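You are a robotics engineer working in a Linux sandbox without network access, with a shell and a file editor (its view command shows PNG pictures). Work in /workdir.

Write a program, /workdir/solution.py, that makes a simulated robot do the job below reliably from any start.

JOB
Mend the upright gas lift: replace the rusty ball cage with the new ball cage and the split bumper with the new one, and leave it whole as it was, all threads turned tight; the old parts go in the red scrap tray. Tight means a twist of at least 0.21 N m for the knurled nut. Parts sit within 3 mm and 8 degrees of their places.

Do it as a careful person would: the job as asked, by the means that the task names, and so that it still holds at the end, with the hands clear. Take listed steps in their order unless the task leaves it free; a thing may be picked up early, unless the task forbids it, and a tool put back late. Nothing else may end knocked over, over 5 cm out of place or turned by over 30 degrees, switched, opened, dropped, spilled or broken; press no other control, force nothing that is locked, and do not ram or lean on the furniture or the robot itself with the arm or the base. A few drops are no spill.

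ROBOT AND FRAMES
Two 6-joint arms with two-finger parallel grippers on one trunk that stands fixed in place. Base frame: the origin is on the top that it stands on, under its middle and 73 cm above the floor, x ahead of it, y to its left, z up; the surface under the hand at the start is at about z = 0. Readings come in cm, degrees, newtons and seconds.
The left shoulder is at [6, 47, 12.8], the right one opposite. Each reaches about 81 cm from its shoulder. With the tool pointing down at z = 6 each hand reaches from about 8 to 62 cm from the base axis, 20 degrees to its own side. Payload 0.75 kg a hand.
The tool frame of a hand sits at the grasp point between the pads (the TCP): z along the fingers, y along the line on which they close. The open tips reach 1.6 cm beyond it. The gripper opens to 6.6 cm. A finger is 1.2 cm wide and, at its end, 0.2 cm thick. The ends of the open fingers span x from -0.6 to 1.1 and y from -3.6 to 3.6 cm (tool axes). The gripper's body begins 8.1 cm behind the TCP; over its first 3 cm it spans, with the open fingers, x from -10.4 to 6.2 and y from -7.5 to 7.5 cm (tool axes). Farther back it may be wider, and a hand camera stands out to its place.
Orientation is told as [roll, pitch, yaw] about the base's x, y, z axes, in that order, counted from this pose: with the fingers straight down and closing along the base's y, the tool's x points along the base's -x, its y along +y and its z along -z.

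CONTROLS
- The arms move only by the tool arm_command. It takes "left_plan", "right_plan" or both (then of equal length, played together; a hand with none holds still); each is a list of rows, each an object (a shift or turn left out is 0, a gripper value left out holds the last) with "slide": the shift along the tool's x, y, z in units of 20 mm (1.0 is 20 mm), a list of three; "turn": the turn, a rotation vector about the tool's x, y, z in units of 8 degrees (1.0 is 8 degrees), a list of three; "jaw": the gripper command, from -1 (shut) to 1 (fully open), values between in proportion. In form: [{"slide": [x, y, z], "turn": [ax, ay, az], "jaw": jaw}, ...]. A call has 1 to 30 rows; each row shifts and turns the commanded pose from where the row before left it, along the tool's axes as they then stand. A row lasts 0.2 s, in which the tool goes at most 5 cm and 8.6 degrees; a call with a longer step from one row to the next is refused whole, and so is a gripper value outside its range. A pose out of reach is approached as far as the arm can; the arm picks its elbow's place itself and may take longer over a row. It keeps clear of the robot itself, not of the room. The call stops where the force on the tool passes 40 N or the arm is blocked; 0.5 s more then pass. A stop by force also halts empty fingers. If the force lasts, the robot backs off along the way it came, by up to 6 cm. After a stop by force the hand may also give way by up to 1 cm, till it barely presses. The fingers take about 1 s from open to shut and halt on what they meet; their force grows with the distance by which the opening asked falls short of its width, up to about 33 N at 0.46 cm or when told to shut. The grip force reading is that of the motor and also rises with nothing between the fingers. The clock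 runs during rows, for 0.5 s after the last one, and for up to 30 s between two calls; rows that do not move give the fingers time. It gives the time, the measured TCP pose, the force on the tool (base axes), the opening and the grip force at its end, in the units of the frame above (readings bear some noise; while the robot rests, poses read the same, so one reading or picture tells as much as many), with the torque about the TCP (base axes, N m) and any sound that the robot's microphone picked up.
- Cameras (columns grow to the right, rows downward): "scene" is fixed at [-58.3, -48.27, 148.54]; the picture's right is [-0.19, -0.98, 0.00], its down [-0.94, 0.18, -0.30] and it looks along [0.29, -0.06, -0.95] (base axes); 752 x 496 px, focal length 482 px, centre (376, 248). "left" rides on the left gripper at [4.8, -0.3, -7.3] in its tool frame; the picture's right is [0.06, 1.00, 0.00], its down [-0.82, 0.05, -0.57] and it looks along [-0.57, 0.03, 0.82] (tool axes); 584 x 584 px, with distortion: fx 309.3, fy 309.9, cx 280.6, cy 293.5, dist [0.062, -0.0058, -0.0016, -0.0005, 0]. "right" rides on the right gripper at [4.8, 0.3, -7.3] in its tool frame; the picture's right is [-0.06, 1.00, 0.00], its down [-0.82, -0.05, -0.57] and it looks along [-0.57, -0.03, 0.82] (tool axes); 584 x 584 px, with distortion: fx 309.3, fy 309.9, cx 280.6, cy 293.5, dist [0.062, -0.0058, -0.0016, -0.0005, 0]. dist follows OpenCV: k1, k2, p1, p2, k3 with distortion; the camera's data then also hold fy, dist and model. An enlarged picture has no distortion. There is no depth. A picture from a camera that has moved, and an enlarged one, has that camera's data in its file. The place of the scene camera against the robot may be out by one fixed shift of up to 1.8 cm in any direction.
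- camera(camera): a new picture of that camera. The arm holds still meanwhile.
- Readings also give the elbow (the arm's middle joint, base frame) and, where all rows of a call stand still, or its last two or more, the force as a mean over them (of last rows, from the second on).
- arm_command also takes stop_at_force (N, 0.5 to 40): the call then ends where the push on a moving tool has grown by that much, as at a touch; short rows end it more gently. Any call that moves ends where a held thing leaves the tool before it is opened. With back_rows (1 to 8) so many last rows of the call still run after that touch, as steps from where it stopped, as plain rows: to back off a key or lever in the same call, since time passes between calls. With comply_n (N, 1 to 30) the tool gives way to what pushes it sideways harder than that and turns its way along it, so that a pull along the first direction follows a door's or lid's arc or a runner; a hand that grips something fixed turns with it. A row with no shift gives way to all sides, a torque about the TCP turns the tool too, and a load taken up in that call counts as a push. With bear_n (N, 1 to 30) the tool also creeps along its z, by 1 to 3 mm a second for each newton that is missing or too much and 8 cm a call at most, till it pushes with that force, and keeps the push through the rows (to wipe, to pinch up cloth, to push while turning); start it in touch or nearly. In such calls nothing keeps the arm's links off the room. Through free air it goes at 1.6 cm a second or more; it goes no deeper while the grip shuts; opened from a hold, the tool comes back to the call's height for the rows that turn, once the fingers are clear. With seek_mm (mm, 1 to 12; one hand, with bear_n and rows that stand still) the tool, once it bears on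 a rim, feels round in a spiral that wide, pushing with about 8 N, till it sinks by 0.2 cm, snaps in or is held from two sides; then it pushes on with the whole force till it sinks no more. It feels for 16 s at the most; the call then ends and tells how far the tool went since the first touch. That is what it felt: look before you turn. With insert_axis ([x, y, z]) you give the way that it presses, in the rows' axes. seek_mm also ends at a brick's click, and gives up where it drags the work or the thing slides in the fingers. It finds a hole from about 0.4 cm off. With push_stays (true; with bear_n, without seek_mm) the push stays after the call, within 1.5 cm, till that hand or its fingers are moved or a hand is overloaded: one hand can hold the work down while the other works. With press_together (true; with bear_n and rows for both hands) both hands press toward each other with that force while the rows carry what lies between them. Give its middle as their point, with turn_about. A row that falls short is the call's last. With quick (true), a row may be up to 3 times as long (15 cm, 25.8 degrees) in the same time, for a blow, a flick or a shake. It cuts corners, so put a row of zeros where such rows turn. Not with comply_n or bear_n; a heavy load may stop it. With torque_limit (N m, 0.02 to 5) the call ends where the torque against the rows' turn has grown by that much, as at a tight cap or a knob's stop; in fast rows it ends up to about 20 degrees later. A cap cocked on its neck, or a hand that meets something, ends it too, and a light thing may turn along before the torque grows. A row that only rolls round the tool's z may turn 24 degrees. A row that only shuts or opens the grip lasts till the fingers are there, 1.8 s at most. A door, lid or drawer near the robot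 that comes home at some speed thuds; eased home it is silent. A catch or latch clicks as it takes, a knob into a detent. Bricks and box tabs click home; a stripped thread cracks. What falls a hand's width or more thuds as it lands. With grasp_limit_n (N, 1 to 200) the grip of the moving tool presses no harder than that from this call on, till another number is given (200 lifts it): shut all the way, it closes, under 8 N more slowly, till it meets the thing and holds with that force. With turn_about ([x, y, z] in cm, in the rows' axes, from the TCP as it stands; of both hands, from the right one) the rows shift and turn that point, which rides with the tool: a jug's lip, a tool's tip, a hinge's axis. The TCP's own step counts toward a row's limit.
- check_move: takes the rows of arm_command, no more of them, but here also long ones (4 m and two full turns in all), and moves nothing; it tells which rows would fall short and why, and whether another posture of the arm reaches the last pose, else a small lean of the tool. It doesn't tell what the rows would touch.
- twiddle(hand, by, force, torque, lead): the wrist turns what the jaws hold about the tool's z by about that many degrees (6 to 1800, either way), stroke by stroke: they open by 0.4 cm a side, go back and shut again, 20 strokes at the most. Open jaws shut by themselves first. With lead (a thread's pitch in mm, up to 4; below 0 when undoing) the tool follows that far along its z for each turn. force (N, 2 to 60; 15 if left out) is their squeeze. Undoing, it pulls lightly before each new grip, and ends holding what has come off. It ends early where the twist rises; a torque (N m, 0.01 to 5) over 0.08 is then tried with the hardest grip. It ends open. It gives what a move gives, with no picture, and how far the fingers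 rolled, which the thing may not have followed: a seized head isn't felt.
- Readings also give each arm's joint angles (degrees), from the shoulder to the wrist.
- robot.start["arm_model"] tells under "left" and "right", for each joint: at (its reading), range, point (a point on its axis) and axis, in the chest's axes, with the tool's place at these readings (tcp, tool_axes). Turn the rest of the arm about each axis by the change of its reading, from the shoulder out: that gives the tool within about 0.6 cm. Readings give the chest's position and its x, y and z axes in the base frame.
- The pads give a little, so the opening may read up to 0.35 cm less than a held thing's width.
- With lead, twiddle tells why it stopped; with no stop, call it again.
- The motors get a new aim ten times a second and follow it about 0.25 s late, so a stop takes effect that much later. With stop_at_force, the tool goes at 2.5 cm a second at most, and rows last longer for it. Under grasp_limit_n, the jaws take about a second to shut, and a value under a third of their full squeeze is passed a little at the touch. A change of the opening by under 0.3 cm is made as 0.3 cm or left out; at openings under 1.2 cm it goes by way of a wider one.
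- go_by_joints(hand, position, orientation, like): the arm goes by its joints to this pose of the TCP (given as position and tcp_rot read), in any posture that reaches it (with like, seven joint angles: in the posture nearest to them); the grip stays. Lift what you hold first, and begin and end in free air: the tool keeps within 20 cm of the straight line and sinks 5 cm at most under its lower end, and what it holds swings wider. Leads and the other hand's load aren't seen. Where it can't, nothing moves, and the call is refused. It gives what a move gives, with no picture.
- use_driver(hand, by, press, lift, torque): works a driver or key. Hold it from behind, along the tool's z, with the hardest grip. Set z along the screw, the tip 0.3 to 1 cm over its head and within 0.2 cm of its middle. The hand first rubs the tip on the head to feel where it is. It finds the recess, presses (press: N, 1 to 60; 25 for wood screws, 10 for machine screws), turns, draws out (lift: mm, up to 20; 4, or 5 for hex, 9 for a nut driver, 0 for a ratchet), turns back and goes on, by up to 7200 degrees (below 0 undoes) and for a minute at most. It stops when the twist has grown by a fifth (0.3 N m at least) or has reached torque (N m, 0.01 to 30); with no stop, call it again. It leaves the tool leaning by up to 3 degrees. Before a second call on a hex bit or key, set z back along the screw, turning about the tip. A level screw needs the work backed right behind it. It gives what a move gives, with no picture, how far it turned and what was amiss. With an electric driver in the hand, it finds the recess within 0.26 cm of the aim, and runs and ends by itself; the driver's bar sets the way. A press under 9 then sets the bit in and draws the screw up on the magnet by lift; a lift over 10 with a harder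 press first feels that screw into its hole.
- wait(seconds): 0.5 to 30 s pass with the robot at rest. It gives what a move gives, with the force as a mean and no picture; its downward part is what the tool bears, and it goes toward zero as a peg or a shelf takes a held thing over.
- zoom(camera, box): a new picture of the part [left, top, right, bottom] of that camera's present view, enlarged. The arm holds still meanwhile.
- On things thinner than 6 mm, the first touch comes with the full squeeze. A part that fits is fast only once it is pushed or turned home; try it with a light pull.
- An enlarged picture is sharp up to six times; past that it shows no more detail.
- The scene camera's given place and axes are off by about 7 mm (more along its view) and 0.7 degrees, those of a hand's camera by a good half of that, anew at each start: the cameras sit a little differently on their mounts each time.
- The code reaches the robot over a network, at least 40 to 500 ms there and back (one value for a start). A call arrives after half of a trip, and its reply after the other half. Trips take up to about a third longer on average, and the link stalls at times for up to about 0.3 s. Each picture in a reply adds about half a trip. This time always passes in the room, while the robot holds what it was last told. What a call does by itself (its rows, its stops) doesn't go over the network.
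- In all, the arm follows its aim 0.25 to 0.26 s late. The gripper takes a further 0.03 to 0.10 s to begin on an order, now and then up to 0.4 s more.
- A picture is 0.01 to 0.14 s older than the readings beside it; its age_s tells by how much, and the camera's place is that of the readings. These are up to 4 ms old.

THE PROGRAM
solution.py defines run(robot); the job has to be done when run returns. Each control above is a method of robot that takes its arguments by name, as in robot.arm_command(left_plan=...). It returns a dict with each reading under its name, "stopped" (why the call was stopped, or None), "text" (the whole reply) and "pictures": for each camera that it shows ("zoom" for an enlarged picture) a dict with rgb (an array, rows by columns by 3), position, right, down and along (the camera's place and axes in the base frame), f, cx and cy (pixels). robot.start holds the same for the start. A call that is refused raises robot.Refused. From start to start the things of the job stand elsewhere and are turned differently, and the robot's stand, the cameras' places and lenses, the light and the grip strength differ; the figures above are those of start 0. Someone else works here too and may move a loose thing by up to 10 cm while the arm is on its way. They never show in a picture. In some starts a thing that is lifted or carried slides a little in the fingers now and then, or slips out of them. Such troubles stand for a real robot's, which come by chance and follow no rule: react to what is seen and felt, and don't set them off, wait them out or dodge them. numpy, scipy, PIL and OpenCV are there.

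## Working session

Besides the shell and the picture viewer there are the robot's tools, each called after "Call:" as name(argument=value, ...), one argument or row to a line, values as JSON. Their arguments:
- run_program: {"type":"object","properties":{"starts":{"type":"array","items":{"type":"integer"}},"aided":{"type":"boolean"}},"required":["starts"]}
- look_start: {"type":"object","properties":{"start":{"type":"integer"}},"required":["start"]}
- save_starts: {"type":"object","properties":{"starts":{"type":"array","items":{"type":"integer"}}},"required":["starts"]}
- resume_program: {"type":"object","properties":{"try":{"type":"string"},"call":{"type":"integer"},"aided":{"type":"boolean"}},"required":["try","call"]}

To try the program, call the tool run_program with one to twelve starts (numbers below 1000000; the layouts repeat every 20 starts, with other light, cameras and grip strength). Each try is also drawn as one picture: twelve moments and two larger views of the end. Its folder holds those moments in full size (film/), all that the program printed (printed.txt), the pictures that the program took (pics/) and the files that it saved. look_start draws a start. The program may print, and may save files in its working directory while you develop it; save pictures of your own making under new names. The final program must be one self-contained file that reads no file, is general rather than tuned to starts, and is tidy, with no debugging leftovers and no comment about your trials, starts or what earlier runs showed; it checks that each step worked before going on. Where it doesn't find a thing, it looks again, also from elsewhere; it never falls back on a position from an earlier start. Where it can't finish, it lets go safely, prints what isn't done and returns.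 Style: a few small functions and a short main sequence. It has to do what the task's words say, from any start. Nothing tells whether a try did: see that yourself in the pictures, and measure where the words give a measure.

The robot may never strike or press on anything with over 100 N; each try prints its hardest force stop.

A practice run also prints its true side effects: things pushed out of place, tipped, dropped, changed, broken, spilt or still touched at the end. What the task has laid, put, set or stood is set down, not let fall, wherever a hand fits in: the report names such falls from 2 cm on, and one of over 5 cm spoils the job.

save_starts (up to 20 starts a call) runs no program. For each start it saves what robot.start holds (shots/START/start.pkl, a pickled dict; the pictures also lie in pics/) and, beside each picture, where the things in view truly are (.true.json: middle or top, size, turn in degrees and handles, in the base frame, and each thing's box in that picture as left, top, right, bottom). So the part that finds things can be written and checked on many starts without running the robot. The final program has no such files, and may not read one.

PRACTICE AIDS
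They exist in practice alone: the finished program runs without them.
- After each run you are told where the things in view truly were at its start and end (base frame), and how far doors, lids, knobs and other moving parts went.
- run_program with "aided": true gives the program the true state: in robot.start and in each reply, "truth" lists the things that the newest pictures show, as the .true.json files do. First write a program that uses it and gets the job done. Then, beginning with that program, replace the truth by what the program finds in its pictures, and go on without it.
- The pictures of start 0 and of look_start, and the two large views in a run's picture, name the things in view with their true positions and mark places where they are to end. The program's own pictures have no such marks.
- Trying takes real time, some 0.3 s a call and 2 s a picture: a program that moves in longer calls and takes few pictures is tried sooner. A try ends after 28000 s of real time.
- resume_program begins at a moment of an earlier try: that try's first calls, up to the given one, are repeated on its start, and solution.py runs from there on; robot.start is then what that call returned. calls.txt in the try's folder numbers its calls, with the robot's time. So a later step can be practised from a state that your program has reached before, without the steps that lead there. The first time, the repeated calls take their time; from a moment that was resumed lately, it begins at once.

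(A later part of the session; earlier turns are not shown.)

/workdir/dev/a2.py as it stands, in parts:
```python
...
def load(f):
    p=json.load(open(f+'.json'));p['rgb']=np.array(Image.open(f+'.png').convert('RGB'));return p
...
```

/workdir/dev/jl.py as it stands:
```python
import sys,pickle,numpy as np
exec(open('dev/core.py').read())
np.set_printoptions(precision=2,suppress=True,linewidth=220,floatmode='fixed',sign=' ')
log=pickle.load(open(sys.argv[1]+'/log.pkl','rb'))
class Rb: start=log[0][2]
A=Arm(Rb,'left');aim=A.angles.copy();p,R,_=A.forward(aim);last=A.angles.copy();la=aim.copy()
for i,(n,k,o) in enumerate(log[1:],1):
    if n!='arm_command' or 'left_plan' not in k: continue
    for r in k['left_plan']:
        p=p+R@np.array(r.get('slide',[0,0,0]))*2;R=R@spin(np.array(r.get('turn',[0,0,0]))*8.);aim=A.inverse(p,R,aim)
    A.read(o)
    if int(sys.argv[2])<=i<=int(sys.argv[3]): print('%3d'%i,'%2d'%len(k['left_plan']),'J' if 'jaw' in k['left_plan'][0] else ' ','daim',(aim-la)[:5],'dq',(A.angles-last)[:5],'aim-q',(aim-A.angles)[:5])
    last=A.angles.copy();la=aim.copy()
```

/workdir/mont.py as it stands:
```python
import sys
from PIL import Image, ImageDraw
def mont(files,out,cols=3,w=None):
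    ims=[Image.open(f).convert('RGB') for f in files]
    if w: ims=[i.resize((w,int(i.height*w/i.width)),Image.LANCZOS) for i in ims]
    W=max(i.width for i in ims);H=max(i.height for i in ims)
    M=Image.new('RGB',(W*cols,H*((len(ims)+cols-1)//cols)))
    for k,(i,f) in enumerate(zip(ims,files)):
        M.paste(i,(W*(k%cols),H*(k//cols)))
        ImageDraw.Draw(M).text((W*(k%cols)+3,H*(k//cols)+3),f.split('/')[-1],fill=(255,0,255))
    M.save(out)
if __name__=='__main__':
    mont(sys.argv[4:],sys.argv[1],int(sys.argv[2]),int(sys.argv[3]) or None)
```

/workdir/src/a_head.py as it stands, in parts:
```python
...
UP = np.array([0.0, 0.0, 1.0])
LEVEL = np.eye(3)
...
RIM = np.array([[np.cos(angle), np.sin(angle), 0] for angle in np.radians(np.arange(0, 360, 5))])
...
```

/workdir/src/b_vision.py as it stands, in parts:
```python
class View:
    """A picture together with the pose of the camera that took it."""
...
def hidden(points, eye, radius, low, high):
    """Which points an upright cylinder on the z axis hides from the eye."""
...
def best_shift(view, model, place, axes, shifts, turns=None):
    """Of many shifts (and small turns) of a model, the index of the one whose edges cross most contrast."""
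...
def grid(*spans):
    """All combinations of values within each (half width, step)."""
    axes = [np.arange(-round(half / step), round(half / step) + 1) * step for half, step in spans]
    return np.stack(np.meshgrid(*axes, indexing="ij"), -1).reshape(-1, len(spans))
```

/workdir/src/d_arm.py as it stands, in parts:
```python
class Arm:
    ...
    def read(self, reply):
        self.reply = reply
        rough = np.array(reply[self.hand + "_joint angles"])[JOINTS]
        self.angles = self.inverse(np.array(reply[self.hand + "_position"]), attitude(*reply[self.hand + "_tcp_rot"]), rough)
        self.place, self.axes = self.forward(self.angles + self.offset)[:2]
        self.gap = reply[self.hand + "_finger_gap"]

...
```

Call:
run_program(
  starts=[8,0,4,12],
  aided=true,
)

```text
start 8: the program crashed; ended at 571 s after 311 calls; force stops 0; side effects: none; picture: runs/016_start8/film.png
truly, at the start (base frame, cm): new bumper middle [26.5, -6.0, 2.9], turned -90.0 degrees; new ball cage middle [26.5, 1.0, 2.4], turned -90.0 degrees; outer tube middle [30.5, 14.0, 12.6], turned -90.0 degrees; knurled nut middle [30.5, 14.0, 18.6], turned -90.0 degrees; red scrap tray top [38.5, -5.0, 1.6], turned -90.0 degrees; piston stand middle [30.5, 14.0, 10.3], turned -90.0 degrees; red scrap tray middle [38.5, -5.0, 2.7], turned -90.0 degrees; repair kit board middle [33.5, 14.0, 1.4], turned -90.0 degrees; gas lift leaflet middle [60.4, 13.0, 13.3], turned -88.0 degrees
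truly, at the end (base frame, cm): new bumper middle [30.5, 14.1, 14.6], turned 105.0 degrees; bearing washer middle [40.7, 22.5, 1.5], turned -23.0 degrees; new ball cage middle [26.5, 1.0, 2.4], turned -90.0 degrees; bearing washer middle [23.2, 29.7, 1.5], turned 109.0 degrees; outer tube middle [28.9, 39.7, 6.6], turned 133.0 degrees; knurled nut middle [32.5, 27.9, 1.9], turned -67.0 degrees; rusty ball cage middle [38.0, -3.0, 2.0], turned -91.0 degrees; split bumper middle [38.2, -7.1, 2.5], turned -113.0 degrees; red scrap tray top [38.5, -4.8, 1.6], turned -90.0 degrees; piston stand middle [30.5, 14.0, 10.3], turned -90.0 degrees; repair kit board middle [33.5, 14.0, 1.4], turned -90.0 degrees; red scrap tray middle [38.5, -4.8, 2.7], turned -90.0 degrees; gas lift leaflet middle [60.4, 13.0, 13.3], turned -88.0 degrees
Traceback (most recent call last):
  File "solution.py", line 1101, in run
    try: _run(REC)
         ~~~~^^^^^
  File "solution.py", line 1047, in run
    persist(fit_part, bench, part)
    ~~~~~~~^^^^^^^^^^^^^^^^^^^^^^^
  File "solution.py", line 1011, in persist
    return step(bench, *details)
  File "solution.py", line 920, in fit_part
    raise Setback(part.name + " does not sit in its place")
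<run_path>.Setback: the new bumper does not sit in its place

start 0: the program crashed; ended at 675 s after 501 calls; force stops 0; side effects: gl tube is still touched; picture: runs/016_start0/film.png
truly, at the start (base frame, cm): new bumper middle [26.5, -11.0, 2.9], turned -90.0 degrees; new ball cage middle [26.5, -4.0, 2.4], turned -90.0 degrees; outer tube middle [30.5, 9.0, 12.6], turned -90.0 degrees; knurled nut middle [30.5, 9.0, 18.6], turned -90.0 degrees; red scrap tray top [38.5, -10.0, 1.6], turned -90.0 degrees; piston stand middle [30.5, 9.0, 10.3], turned -90.0 degrees; repair kit board middle [33.5, 9.0, 1.4], turned -90.0 degrees; red scrap tray middle [38.5, -10.0, 2.7], turned -90.0 degrees; gas lift leaflet middle [61.3, 7.7, 13.3], turned -88.0 degrees
truly, at the end (base frame, cm): new bumper middle [30.5, 9.0, 14.6], turned -111.0 degrees; outer tube middle [30.5, 9.0, 25.3], turned -91.0 degrees; knurled nut middle [32.2, 23.0, 1.9], turned -64.0 degrees; rusty ball cage middle [38.2, -8.0, 2.0], turned -90.0 degrees; split bumper middle [38.4, -12.0, 2.5], turned -20.0 degrees; red scrap tray top [38.5, -10.0, 1.6], turned -90.0 degrees; piston stand middle [30.5, 9.0, 10.3], turned -90.0 degrees; repair kit board middle [33.5, 9.0, 1.4], turned -90.0 degrees; red scrap tray middle [38.5, -10.0, 2.7], turned -90.0 degrees; gas lift leaflet middle [61.3, 7.7, 13.3], turned -88.0 degrees
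Traceback (most recent call last):
  File "solution.py", line 1101, in run
    try: _run(REC)
         ~~~~^^^^^
  File "solution.py", line 1047, in run
    persist(fit_part, bench, part)
    ~~~~~~~^^^^^^^^^^^^^^^^^^^^^^^
  File "solution.py", line 1011, in persist
    return step(bench, *details)
  File "solution.py", line 917, in fit_part
    put_on(bench, part, part.seat + 0.05)
    ~~~~~~^^^^^^^^^^^^^^^^^^^^^^^^^^^^^^^
  File "solution.py", line 901, in put_on
    line_up(bench)
    ~~~~~~~^^^^^^^
  File "solution.py", line 875, in line_up
    bench.see_stand(view)
    ~~~~~~~~~~~~~~~^^^^^^
  File "solution.py", line 725, in see_stand
    raise Setback("the stand is not where it was")
<run_path>.Setback: the stand is not where it was

start 4: the program crashed; ended at 271 s after 169 calls; force stops 0; side effects: gl race1 is still touched; gl cage old is still touched; picture: runs/016_start4/film.png
truly, at the start (base frame, cm): new bumper middle [26.5, -6.0, 2.9], turned -90.0 degrees; new ball cage middle [26.5, 1.0, 2.4], turned -90.0 degrees; outer tube middle [30.5, 14.0, 12.6], turned -90.0 degrees; knurled nut middle [30.5, 14.0, 18.6], turned -90.0 degrees; red scrap tray top [38.5, -5.0, 1.6], turned -90.0 degrees; piston stand middle [30.5, 14.0, 10.3], turned -90.0 degrees; red scrap tray middle [38.5, -5.0, 2.7], turned -90.0 degrees; repair kit board middle [33.5, 14.0, 1.4], turned -90.0 degrees; gas lift leaflet middle [60.8, 12.8, 13.3], turned -89.0 degrees
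truly, at the end (base frame, cm): new bumper middle [26.5, -6.0, 2.9], turned -90.0 degrees; bearing washer middle [30.6, 14.0, 15.8], turned -95.0 degrees; new ball cage middle [26.5, 1.0, 2.4], turned -90.0 degrees; bearing washer middle [36.0, 24.0, 2.3], turned -100.0 degrees; outer tube middle [31.5, 37.8, 6.6], turned 179.0 degrees; knurled nut middle [32.5, 28.0, 1.9], turned -110.0 degrees; rusty ball cage middle [36.0, 24.0, 1.6], turned -99.0 degrees; split bumper middle [30.6, 14.0, 14.6], turned -95.0 degrees; repair kit board middle [33.5, 14.0, 1.4], turned -90.0 degrees; piston stand middle [30.5, 14.0, 10.3], turned -90.0 degrees; gas lift leaflet middle [60.8, 12.8, 13.3], turned -89.0 degrees; red scrap tray middle [38.5, -5.0, 2.7], turned -90.0 degrees
Traceback (most recent call last):
  File "solution.py", line 1101, in run
    try: _run(REC)
         ~~~~^^^^^
  File "solution.py", line 1045, in run
    persist(take_off, bench, part, (2, 27 if part is tube else 14), bench.fitter)
    ~~~~~~~^^^^^^^^^^^^^^^^^^^^^^^^^^^^^^^^^^^^^^^^^^^^^^^^^^^^^^^^^^^^^^^^^^^^^^
  File "solution.py", line 1011, in persist
    return step(bench, *details)
  File "solution.py", line 842, in take_off
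    park(bench, bench.fitter, wish, [taker])
    ~~~~^^^^^^^^^^^^^^^^^^^^^^^^^^^^^^^^^^^^
  File "solution.py", line 813, in park
    set_down(bench, arm, *bench.free_spot(arm, bench.stand + [wish[0], wish[1] * bench.fitter.side, 0], takers))
    ~~~~~~~~^^^^^^^^^^^^^^^^^^^^^^^^^^^^^^^^^^^^^^^^^^^^^^^^^^^^^^^^^^^^^^^^^^^^^^^^^^^^^^^^^^^^^^^^^^^^^^^^^^^^
  File "solution.py", line 806, in set_down
    raise Setback("something lies where " + part.name + " was to go")
<run_path>.Setback: something lies where the upper washer was to go

start 12: the program crashed; ended at 740 s after 433 calls; force stops 0; side effects: gl tube is still touched; picture: runs/016_start12/film.png
truly, at the start (base frame, cm): new bumper middle [26.5, -6.0, 2.9], turned -90.0 degrees; new ball cage middle [26.5, 1.0, 2.4], turned -90.0 degrees; outer tube middle [30.5, 14.0, 12.6], turned -90.0 degrees; knurled nut middle [30.5, 14.0, 18.6], turned -90.0 degrees; red scrap tray top [38.5, -5.0, 1.6], turned -90.0 degrees; piston stand middle [30.5, 14.0, 10.3], turned -90.0 degrees; repair kit board middle [33.5, 14.0, 1.4], turned -90.0 degrees; red scrap tray middle [38.5, -5.0, 2.7], turned -90.0 degrees; gas lift leaflet middle [61.2, 12.0, 13.3], turned -91.0 degrees
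truly, at the end (base frame, cm): new bumper middle [30.5, 14.0, 14.6], turned -87.0 degrees; bearing washer middle [30.6, 14.0, 15.8], turned -90.0 degrees; new ball cage middle [30.6, 14.0, 16.5], turned -91.0 degrees; bearing washer middle [30.5, 14.0, 17.2], turned -90.0 degrees; outer tube middle [30.4, 14.0, 25.4], turned -88.0 degrees; knurled nut middle [32.8, 28.0, 1.9], turned -74.0 degrees; rusty ball cage middle [37.5, -2.6, 2.0], turned -75.0 degrees; split bumper middle [37.4, -6.7, 2.5], turned -98.0 degrees; red scrap tray top [38.5, -5.0, 1.6], turned -90.0 degrees; piston stand middle [30.5, 14.0, 10.3], turned -90.0 degrees; repair kit board middle [33.5, 14.0, 1.4], turned -90.0 degrees; red scrap tray middle [38.5, -5.0, 2.7], turned -90.0 degrees; gas lift leaflet middle [61.2, 12.0, 13.3], turned -91.0 degrees
Traceback (most recent call last):
  File "solution.py", line 1101, in run
    try: _run(REC)
         ~~~~^^^^^
  File "solution.py", line 1047, in run
    persist(fit_part, bench, part)
    ~~~~~~~^^^^^^^^^^^^^^^^^^^^^^^
  File "solution.py", line 1011, in persist
    return step(bench, *details)
  File "solution.py", line 917, in fit_part
    put_on(bench, part, part.seat + 0.05)
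    ~~~~~~^^^^^^^^^^^^^^^^^^^^^^^^^^^^^^^
  File "solution.py", line 901, in put_on
    line_up(bench)
    ~~~~~~~^^^^^^^
  File "solution.py", line 875, in line_up
    bench.see_stand(view)
    ~~~~~~~~~~~~~~~^^^^^^
  File "solution.py", line 725, in see_stand
    raise Setback("the stand is not where it was")
<run_path>.Setback: the stand is not where it was
```

```bash
cd /workdir; grep -A14 "STEP take_off the upper" runs/016_start4/out.txt | head -24 | cut -c1-200; echo; awk '/STEP fit_part/{f=1} f' runs/016_start8/out.txt | cut -c1-200 | head -40; grep -h "on top" runs/016_*/out.txt | cut -c1-70 | awk '{print}' | sort | head -70; grep -h SETBACK runs/016_*/out.txt | cut -c1-100
```

```text
STEP take_off the upper washer
   stand [29.53 13.82 1.02] 0.73
   on top the upper washer 0.86 [0.36 0.47 0.53 0.86]
shut the upper washer #123 t194 l [29.79 13.77 18.3 ] [ 0.7 0.3 -0.3] gap 2.48 F [-1.6, 2.8, 1.2] Mz 0.08
      truth [([30.5, 14.0, 15.8], -95.0, 2), ([30.5, 13.9, 17.2], -98.0, 2)] stand [([30.5, 14.0, 10.3], -90.0, 0)]
   held the upper washer [0.28 0.01 1.47] lean [ 0.77 -0.66] 0.91
   held the upper washer [0.28 0.02 1.46] lean [ 1.45 -1.6 ] 0.94
down the upper washer #133 t210 l [35.14 24.19 3.26] [ -3.3 -0.4 100.1] gap 2.48 F [-0.4, 1.5, 19.8] Mz -0.11
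      truth [([36.3, 24.0, 2.3], 2.0, 0)] stand [([30.5, 14.0, 10.3], -90.0, 0)]
SETBACK #133 something lies where the upper washer was to go
STEP take_off the upper washer
   held the upper washer [0.25 0.02 1.39] lean [ 2.43 -2.13] 0.92
down the upper washer #140 t222 l [35.04 23.97 3.22] [ -4.6 0. 100.2] gap 2.48 F [-2.2, 1.1, 20.2] Mz -0.06
      truth [([36.2, 23.8, 2.3], 1.0, 0)] stand [([30.5, 14.0, 10.3], -90.0, 0)]
SETBACK #140 something lies where the upper washer was to go
STEP take_off the upper washer
   held the upper washer [0.23 0.02 1.37] lean [ 3.16 -1.87] 0.92
down the upper washer #148 t235 l [35.27 23.87 3.2 ] [-2.2 2.9 -0.1] gap 2.48 F [-2.9, 2.2, 18.7] Mz -0.01
      truth [([36.0, 23.9, 2.3], -100.0, 0)] stand [([30.5, 14.0, 10.3], -90.0, 0)]
SETBACK #148 something lies where the upper washer was to go
STEP take_off the upper washer
   held the upper washer [0.23 0.02 1.37] lean [ 3.12 -1.93] 0.93
down the upper washer #155 t247 l [35.34 23.83 3.2 ] [-2.2 2.9 0.1] gap 2.48 F [-2.3, 0.5, 18.4] Mz 0.03
      truth [([36.1, 23.9, 2.3], -100.0, 0)] stand [([30.5, 14.0, 10.3], -90.0, 0)]

STEP fit_part the new bumper
   spotted? the new bumper [26.1 -6.54 1.84] 0.97 tone [ 0.29 0.27 -0.33] dist 15
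   spotted? the new bumper [26.09 -6.46 1.88] 0.98 tone [ 0.25 0.21 -0.38] dist 13
shut the new bumper #258 t500 l [25.75 -6.53 4.34] [ -0. -0.3 169.6] gap 2.25 F [3.1, -7.9, 0.2] Mz 0.10
      truth [([26.5, -6.2, 3.0], -86.0, 1)] stand [([30.5, 14.0, 10.3], -90.0, 0)]
   held the new bumper [ 0.27 -0.03 2.42] lean [0.29 1.34] 0.81
   held the new bumper [ 0.3 -0.05 2.39] lean [-0.14 1.98] 0.79
   stand [30.28 13.52 0.92] 0.77
   held the new bumper [ 0.31 -0.05 2.38] lean [-0.46 1.85] 0.78
   stand [30.33 13.53 0.99] 0.89
lined up #274 t526 l [30.64 13.49 21.97] [ 1.6 -0.7 -0.1] gap 2.25 F [-6.3, 8.3, -4.1] Mz -0.02
      truth [([30.5, 14.0, 20.7], 105.0, 2)] stand [([30.5, 14.0, 10.3], -90.0, 0)]
     lower 18.05 [0. 0.] [-0.11 -0.01 -0.05] [-1.9, 1.6, 0.4]
     lower 17.50 [0. 0.] [-0.08 -0.03 -0.03] [1.0, -1.9, 3.2]
   held the new bumper [ 0.31 -0.03 2.37] lean [-0.34 1.14] 0.78
      truth [([30.4, 14.0, 19.5], 105.0, 2)] stand [([30.5, 14.0, 10.3], -90.0, 0)]
     lower 16.79 [0. 0.] [-0.03 0.01 -0.05] [4.5, -6.1, 3.3]
     lower 16.10 [0. 0.] [-0.07 0.02 0.07] [0.8, -2.1, 3.3]
   held the new bumper [ 0.34 -0. 2.32] lean [-0.42 -0.12] 0.95
      truth [([30.5, 14.0, 18.3], 105.0, 2)] stand [([30.5, 14.0, 10.3], -90.0, 0)]
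     lower 15.62 [0. 0.] [-0.12 -0.02 0.04] [0.1, -2.5, 5.3]
     lower 15.00 [0. 0.] [-0.08 0.01 0.08] [-0.2, -3.1, 4.2]
     lower 14.39 [0. 0.] [-0.09 0. 0.05] [0.5, -1.4, 3.7]
     lower 13.78 [0. 0.] [-0.07 0.01 0.01] [0.6, -0.2, 3.4]
     lower 13.16 [0. 0.] [-0.04 0.02 0.04] [1.8, -2.1, 2.9]
     lower 12.55 [0. 0.] [-0.07 0.03 0.04] [2.6, -4.7, 5.3]
   held the new bumper [ 0.33 -0.01 2.34] lean [-0.24 0.37] 0.71
      truth [([30.5, 14.0, 14.6], 105.0, 2)] stand [([30.5, 14.0, 10.3], -90.0, 0)]
   stand [30.32 13.55 0.92] 0.71
   on top the new bumper 0.49 [0.49 0.29 0.36 0.34]
SETBACK #291 the new bumper does not sit in its place
STEP fit_part the new bumper
   stand [30.29 13.58 0.89] 0.65
   on top the new bumper 0.57 [0.57 0.29 0.24 0.39]
SETBACK #295 the new bumper does not sit in its place
STEP fit_part the new bumper
   stand [30.32 13.54 0.91] 0.69
   on top the new bumper 0.55 [0.55 0.32 0.41 0.39]
SETBACK #299 the new bumper does not sit in its place
STEP fit_part the new bumper
   on top the lower washer 0.71 [0.54 0.71 0.47 0.43]
   on top the lower washer 0.90 [0.41 0.9 0.52 0.25]
   on top the lower washer 0.95 [0.41 0.95 0.33 0.37]
   on top the lower washer 0.97 [0.37 0.97 0.25 0.18]
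   on top the lower washer 0.98 [0.56 0.98 0.36 0.39]
   on top the new ball cage 0.66 [0.69 0.73 0.66 0.33]
   on top the new ball cage 0.78 [0.58 0.73 0.78 0.36]
   on top the new bumper 0.49 [0.49 0.29 0.36 0.34]
   on top the new bumper 0.55 [0.55 0.32 0.37 0.26]
   on top the new bumper 0.55 [0.55 0.32 0.41 0.39]
   on top the new bumper 0.57 [0.57 0.29 0.24 0.39]
   on top the new bumper 0.57 [0.57 0.51 0.37 0.32]
   on top the new bumper 0.64 [0.64 0.34 0.42 0.34]
   on top the new bumper 0.71 [0.71 0.29 0.22 0.23]
   on top the new bumper 0.83 [0.83 0.51 0.37 0.38]
   on top the outer tube 1.00 [0.03 0. 0. 0. ]
   on top the outer tube 1.00 [0.17 0.14 0.17 0.19]
   on top the outer tube 1.00 [0.18 0.16 0.25 0.15]
   on top the outer tube 1.00 [0.27 0.17 0.19 0.25]
   on top the rusty ball cage 0.68 [0.64 0.47 0.68 0.41]
   on top the rusty ball cage 0.76 [0.63 0.56 0.76 0.23]
   on top the rusty ball cage 0.76 [0.71 0.73 0.76 0.26]
   on top the split bumper 0.64 [0.64 0.36 0.32 0.21]
   on top the split bumper 0.71 [0.71 0.46 0.34 0.33]
   on top the split bumper 0.76 [0.76 0.49 0.32 0.2 ]
   on top the split bumper 0.85 [0.85 0.59 0.32 0.46]
   on top the upper washer 0.67 [0.54 0.44 0.59 0.67]
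   on top the upper washer 0.82 [0.56 0.49 0.63 0.82]
   on top the upper washer 0.85 [0.43 0.52 0.45 0.85]
   on top the upper washer 0.86 [0.36 0.47 0.53 0.86]
   on top the upper washer 0.87 [0.47 0.61 0.46 0.87]
   on top the upper washer 0.89 [0.52 0.49 0.53 0.89]
SETBACK #205 the split bumper is not on top of the stack
SETBACK #205 the split bumper is not on top of the stack
SETBACK #438 the outer tube is not where it was
SETBACK #447 the outer tube is not where it was
SETBACK #456 the outer tube is not where it was
SETBACK #465 the outer tube is not where it was
SETBACK #474 the outer tube is not where it was
SETBACK #501 the stand is not where it was
SETBACK #408 the stand is not where it was
SETBACK #413 the stand is not where it was
SETBACK #418 the stand is not where it was
SETBACK #423 the stand is not where it was
SETBACK #428 the stand is not where it was
SETBACK #433 the stand is not where it was
SETBACK #133 something lies where the upper washer was to go
SETBACK #140 something lies where the upper washer was to go
SETBACK #148 something lies where the upper washer was to go
SETBACK #155 something lies where the upper washer was to go
SETBACK #162 something lies where the upper washer was to go
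SETBACK #169 something lies where the upper washer was to go
SETBACK #291 the new bumper does not sit in its place
SETBACK #295 the new bumper does not sit in its place
SETBACK #299 the new bumper does not sit in its place
SETBACK #303 the new bumper does not sit in its place
SETBACK #307 the new bumper does not sit in its place
SETBACK #311 the new bumper does not sit in its place
```

```bash
cd /workdir && for s in 0 12; do awk '/STEP fit_part the outer/{f=1} f' runs/016_start$s/out.txt | cut -c1-200 | head -24; done; ls runs/016_start12/dbg | tail -12 | tr '\n' ' '
```

```text
STEP fit_part the outer tube
   spotted? the outer tube [29.9 32.81 1.08] 0.68 tone [-1.58 -1.44 -1.16] dist 24
SETBACK #438 the outer tube is not where it was
STEP fit_part the outer tube
   spotted? the outer tube [29.98 32.98 0.73] 0.93 tone [-1.3 -1.26 -1.06] dist 34
   spotted? the outer tube [29.9 32.82 1.07] 0.65 tone [-1.68 -1.55 -1.26] dist 24
SETBACK #447 the outer tube is not where it was
STEP fit_part the outer tube
   spotted? the outer tube [30.01 32.97 0.68] 0.93 tone [-1.34 -1.28 -1.11] dist 34
   spotted? the outer tube [29.88 32.84 1.07] 0.63 tone [-1.67 -1.54 -1.25] dist 24
SETBACK #456 the outer tube is not where it was
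STEP fit_part the outer tube
   spotted? the outer tube [29.98 32.98 0.67] 0.91 tone [-1.38 -1.33 -1.14] dist 34
   spotted? the outer tube [29.88 32.83 1.06] 0.66 tone [-1.72 -1.59 -1.31] dist 24
SETBACK #465 the outer tube is not where it was
STEP fit_part the outer tube
   spotted? the outer tube [30.04 32.96 0.69] 0.95 tone [-1.22 -1.16 -0.98] dist 34
   spotted? the outer tube [29.9 32.83 1.05] 0.68 tone [-1.61 -1.48 -1.19] dist 24
SETBACK #474 the outer tube is not where it was
STEP fit_part the outer tube
   spotted? the outer tube [30.05 32.99 0.63] 0.93 tone [-1.3 -1.25 -1.07] dist 34
   spotted? the outer tube [29.91 32.8 1.07] 0.71 tone [-1.67 -1.54 -1.26] dist 24
   spotted? the outer tube [29.91 32.86 1.11] 0.71 tone [-1.72 -1.6 -1.31] dist 22
shut the outer tube #494 t665 l [30.3 32.76 9.95] [0. 0.9 0.7] gap 4.96 F [-4.4, 1.3, 0.0] Mz 0.01
STEP fit_part the outer tube
   spotted? the outer tube [32. 40.34 1.03] 0.82 tone [-1.56 -1.43 -1.13] dist 24
   spotted? the outer tube [31.98 40.31 1.06] 0.84 tone [-1.55 -1.44 -1.13] dist 21
shut the outer tube #401 t692 l [32.25 40.38 9.83] [-0.1 1. 0.7] gap 4.98 F [-4.5, -0.5, 0.3] Mz 0.09
      truth [([32.0, 39.4, 6.6], -90.0, 0)] stand [([30.5, 14.0, 10.3], -90.0, 0)]
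   held the outer tube [0.22 0.05 8.78] lean [ 0.68 -0.37] 1.00
   held the outer tube [0.26 0.03 8.92] lean [ 0.77 -0.47] 0.56
   stand [31.24 15.03 1.05] 0.85
   held the outer tube [0.25 0.04 9.14] lean [ 0.51 -0.22] 0.95
   stand [31.25 15.05 1.1 ] 0.34
   stand [29.7 14.58 0.72] 0.39
SETBACK #408 the stand is not where it was
STEP fit_part the outer tube
   held the outer tube [0.25 0.03 9.14] lean [ 0.51 -0.2 ] 0.99
   stand [31.24 15.08 1.11] 0.82
   held the outer tube [0.24 0.04 9.14] lean [ 0.53 -0.23] 0.97
   stand [31.21 15.02 1.11] 0.37
   stand [29.77 14.46 0.98] 0.42
SETBACK #413 the stand is not where it was
STEP fit_part the outer tube
   held the outer tube [0.25 0.03 9.14] lean [ 0.51 -0.19] 0.98
   stand [31.23 15.11 1.11] 0.82
   held the outer tube [0.25 0.04 9.14] lean [ 0.5 -0.23] 0.95
   stand [31.22 15.01 1.09] 0.35
431.jpg 433.jpg bare.png top091.pkl top113.pkl top135.pkl top178.pkl top195.pkl top283.pkl top318.pkl top354.pkl top388.pkl 
```

```bash
cd /workdir && cat > dev/load.py <<'E'
import pickle,glob,sys
for f in ('a_head','b_vision','c_find','d_arm','e_bench'): exec(''.join(l for l in open('/workdir/src/%s.py'%f) if not l.rstrip().endswith('#D')))
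np.set_printoptions(precision=2,suppress=True,linewidth=220,floatmode='fixed',sign=' ')
def P(*a): pass
def loadview(f):
    rgb,eye,axes,focal,centre,dist,board,masked,*rest=pickle.load(open(f,'rb'))
    v=View(dict(rgb=rgb,f=focal[0],fy=focal[1],cx=centre[0]+.5,cy=centre[1]+.5,dist=dist),eye,axes,board); v.masked=masked
    return v,rest
E
cat > dev/top1.py <<'E'
exec(open('/workdir/dev/load.py').read())
EXP={'bumper':(1.25,14.3),'lower':(1.3,14.9),'cage':(1.3,15.58),'upper':(1.3,16.3),'tube':(2.5,16.8)}
def top_height(view, radius, stand):
    def far_rim(eye):
        shown = (RIM @ eye < 0.3 * np.hypot(*eye[:2])) & ~hidden(RIM * radius, eye, 0.6, -1, 3)
        return RIM[shown] * radius, np.cross(UP, RIM)[shown]
    shifts = grid((0.04, 0.04), (0.04, 0.04), (3, 0.05))
    return 15 + shifts[best_shift(view, far_rim, stand + 15 * UP, LEVEL, shifts), 2]
for f in sorted(glob.glob(sys.argv[1])):
    v,(stand,name,stack)=loadview(f)
    r,h=[e for k,e in EXP.items() if k in name][0]
    print(f[5:],name,'%.2f'%(top_height(v,r,stand)-h), '%.2f'%(top_height(v,1.3,stand)-h))
E
python3 dev/top1.py 'runs/016*/dbg/top*.pkl'; python3 mont.py m.png 3 450 runs/016_start0/dbg/438.jpg runs/016_start12/dbg/405.jpg runs/016_start12/dbg/408.jpg runs/016_start8/dbg/291.jpg runs/016_start4/dbg/126.jpg runs/016_start4/dbg/131.jpg; ls runs/016_start4/dbg | tr '\n' ' '
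```

```text
016_start0/dbg/top103.pkl the outer tube -0.10 0.10
016_start0/dbg/top122.pkl the upper washer 0.10 0.10
016_start0/dbg/top144.pkl the rusty ball cage 0.02 0.02
016_start0/dbg/top186.pkl the lower washer 0.10 0.10
016_start0/dbg/top205.pkl the split bumper 0.15 -0.25
016_start0/dbg/top210.pkl the split bumper 0.20 -0.25
016_start0/dbg/top317.pkl the new bumper 0.15 -0.05
016_start0/dbg/top356.pkl the lower washer 0.20 0.20
016_start0/dbg/top396.pkl the new ball cage 0.12 0.12
016_start0/dbg/top434.pkl the upper washer 0.15 0.15
016_start12/dbg/top091.pkl the outer tube -0.05 1.15
016_start12/dbg/top113.pkl the upper washer 0.10 0.10
016_start12/dbg/top135.pkl the rusty ball cage 0.12 0.12
016_start12/dbg/top178.pkl the lower washer 0.05 0.05
016_start12/dbg/top195.pkl the split bumper 0.15 -0.20
016_start12/dbg/top283.pkl the new bumper 0.10 -0.05
016_start12/dbg/top318.pkl the lower washer 0.20 0.20
016_start12/dbg/top354.pkl the new ball cage 0.22 0.22
016_start12/dbg/top388.pkl the upper washer 0.05 0.05
016_start4/dbg/top100.pkl the outer tube 0.00 -0.60
016_start4/dbg/top120.pkl the upper washer 0.10 0.10
016_start8/dbg/top093.pkl the outer tube -0.10 -3.70
016_start8/dbg/top113.pkl the upper washer 0.10 0.10
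016_start8/dbg/top136.pkl the rusty ball cage 0.12 0.12
016_start8/dbg/top180.pkl the lower washer 0.10 0.10
016_start8/dbg/top197.pkl the split bumper 0.25 -0.20
016_start8/dbg/top291.pkl the new bumper 0.05 -0.10
016_start8/dbg/top295.pkl the new bumper 0.05 -0.10
016_start8/dbg/top299.pkl the new bumper 0.10 -0.05
016_start8/dbg/top303.pkl the new bumper 0.10 -0.10
016_start8/dbg/top307.pkl the new bumper 0.05 -0.10
016_start8/dbg/top311.pkl the new bumper 0.10 -0.10
001.jpg 004.jpg 005.jpg 007.jpg 009.jpg 011.jpg 013.jpg 017.jpg 018.jpg 020.jpg 022.jpg 024.jpg 027.jpg 032.jpg 034.jpg 043.jpg 052.jpg 057.jpg 063.jpg 069.jpg 079.jpg 089.jpg 092.jpg 100.jpg 108.jpg 112.jpg 120.jpg 126.jpg 131.jpg 138.jpg 146.jpg 153.jpg 160.jpg 167.jpg bare.png top100.pkl top120.pkl Traceback (most recent call last):
  File "/workdir/mont.py", line 13, in <module>
    mont(sys.argv[4:],sys.argv[1],int(sys.argv[2]),int(sys.argv[3]) or None)
    ~~~~^^^^^^^^^^^^^^^^^^^^^^^^^^^^^^^^^^^^^^^^^^^^^^^^^^^^^^^^^^^^^^^^^^^^
  File "/workdir/mont.py", line 4, in mont
    ims=[Image.open(f).convert('RGB') for f in files]
         ~~~~~~~~~~^^^
    fp = builtins.open(filename, "rb")
FileNotFoundError: [Errno 2] No such file or directory: 'runs/016_start12/dbg/405.jpg'
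```

View /workdir/m.png

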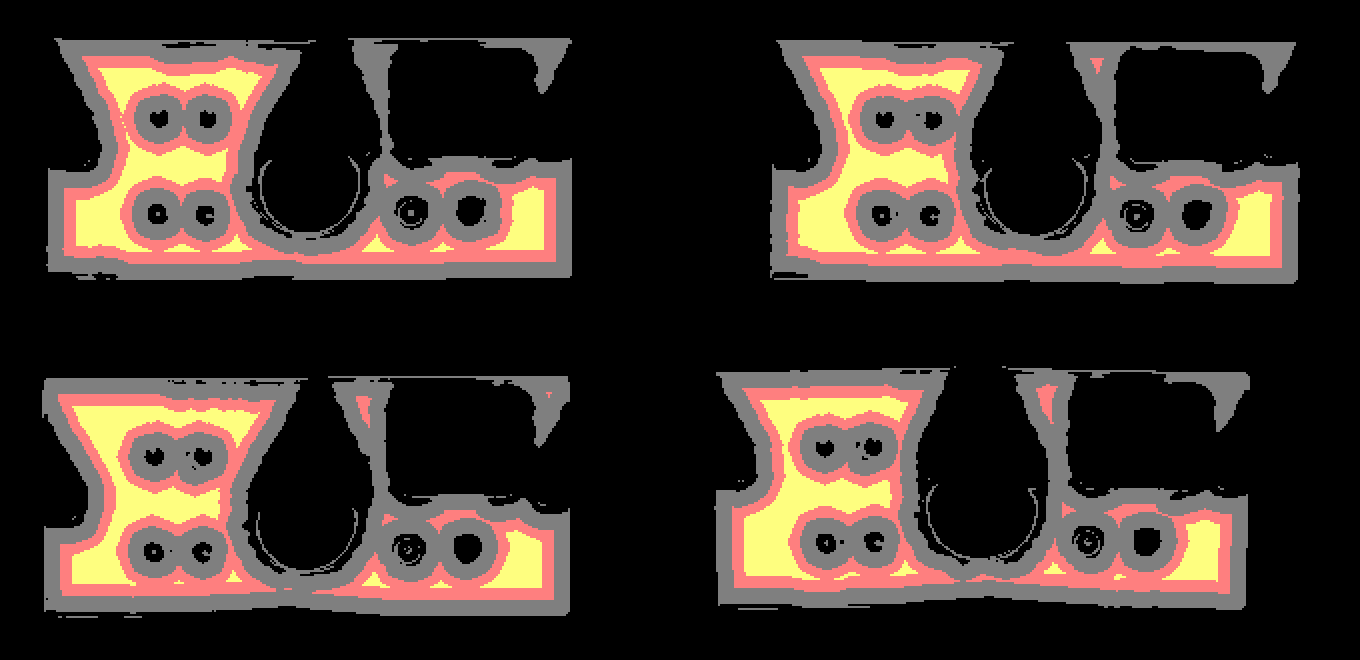

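```bash
cd /workdir && ls runs/016_start12/dbg | grep '^4' | tr '\n' ' '; python3 mont.py m.png 3 450 runs/016_start0/dbg/438.jpg runs/016_start12/dbg/406.jpg runs/016_start12/dbg/408.jpg runs/016_start8/dbg/291.jpg runs/016_start4/dbg/126.jpg runs/016_start4/dbg/131.jpg; python3 dev/jl.py runs/016_start4 119 125
```

```text
403.jpg 406.jpg 408.jpg 411.jpg 413.jpg 416.jpg 418.jpg 421.jpg 423.jpg 426.jpg 428.jpg 431.jpg 433.jpg 119 13   daim [ 33.13  28.08 -30.67   0.34   3.50] dq [ 33.42  28.08 -31.35  -0.13   3.86] aim-q [ 0.18  0.25 -1.04  0.10  0.14]
121  8   daim [-0.62 -1.11  7.35  0.01 -6.88] dq [ 0.01  0.02  6.44 -0.10 -6.81] aim-q [-0.45 -0.88 -0.13  0.22  0.07]
122  2   daim [ 0.18  1.55  0.25 -0.01  0.01] dq [-0.07  0.24  0.52  0.09 -0.20] aim-q [-0.21  0.44 -0.40  0.12  0.28]
123  1 J daim [ 0.00  0.00  0.00  0.00  0.00] dq [-0.01  0.21 -0.03  0.12  0.16] aim-q [-0.20  0.23 -0.37  0.00  0.12]
124 10   daim [ 0.18 -1.72 -6.87  0.01  6.26] dq [-0.02 -0.54 -5.99 -0.09  5.98] aim-q [-0.01 -0.95 -1.25  0.10  0.41]
125  3   daim [-4.39 -6.96 10.26  0.03 -2.77] dq [-4.30 -6.97  9.22 -0.02 -2.63] aim-q [-0.10 -0.94 -0.21  0.15  0.27]
```

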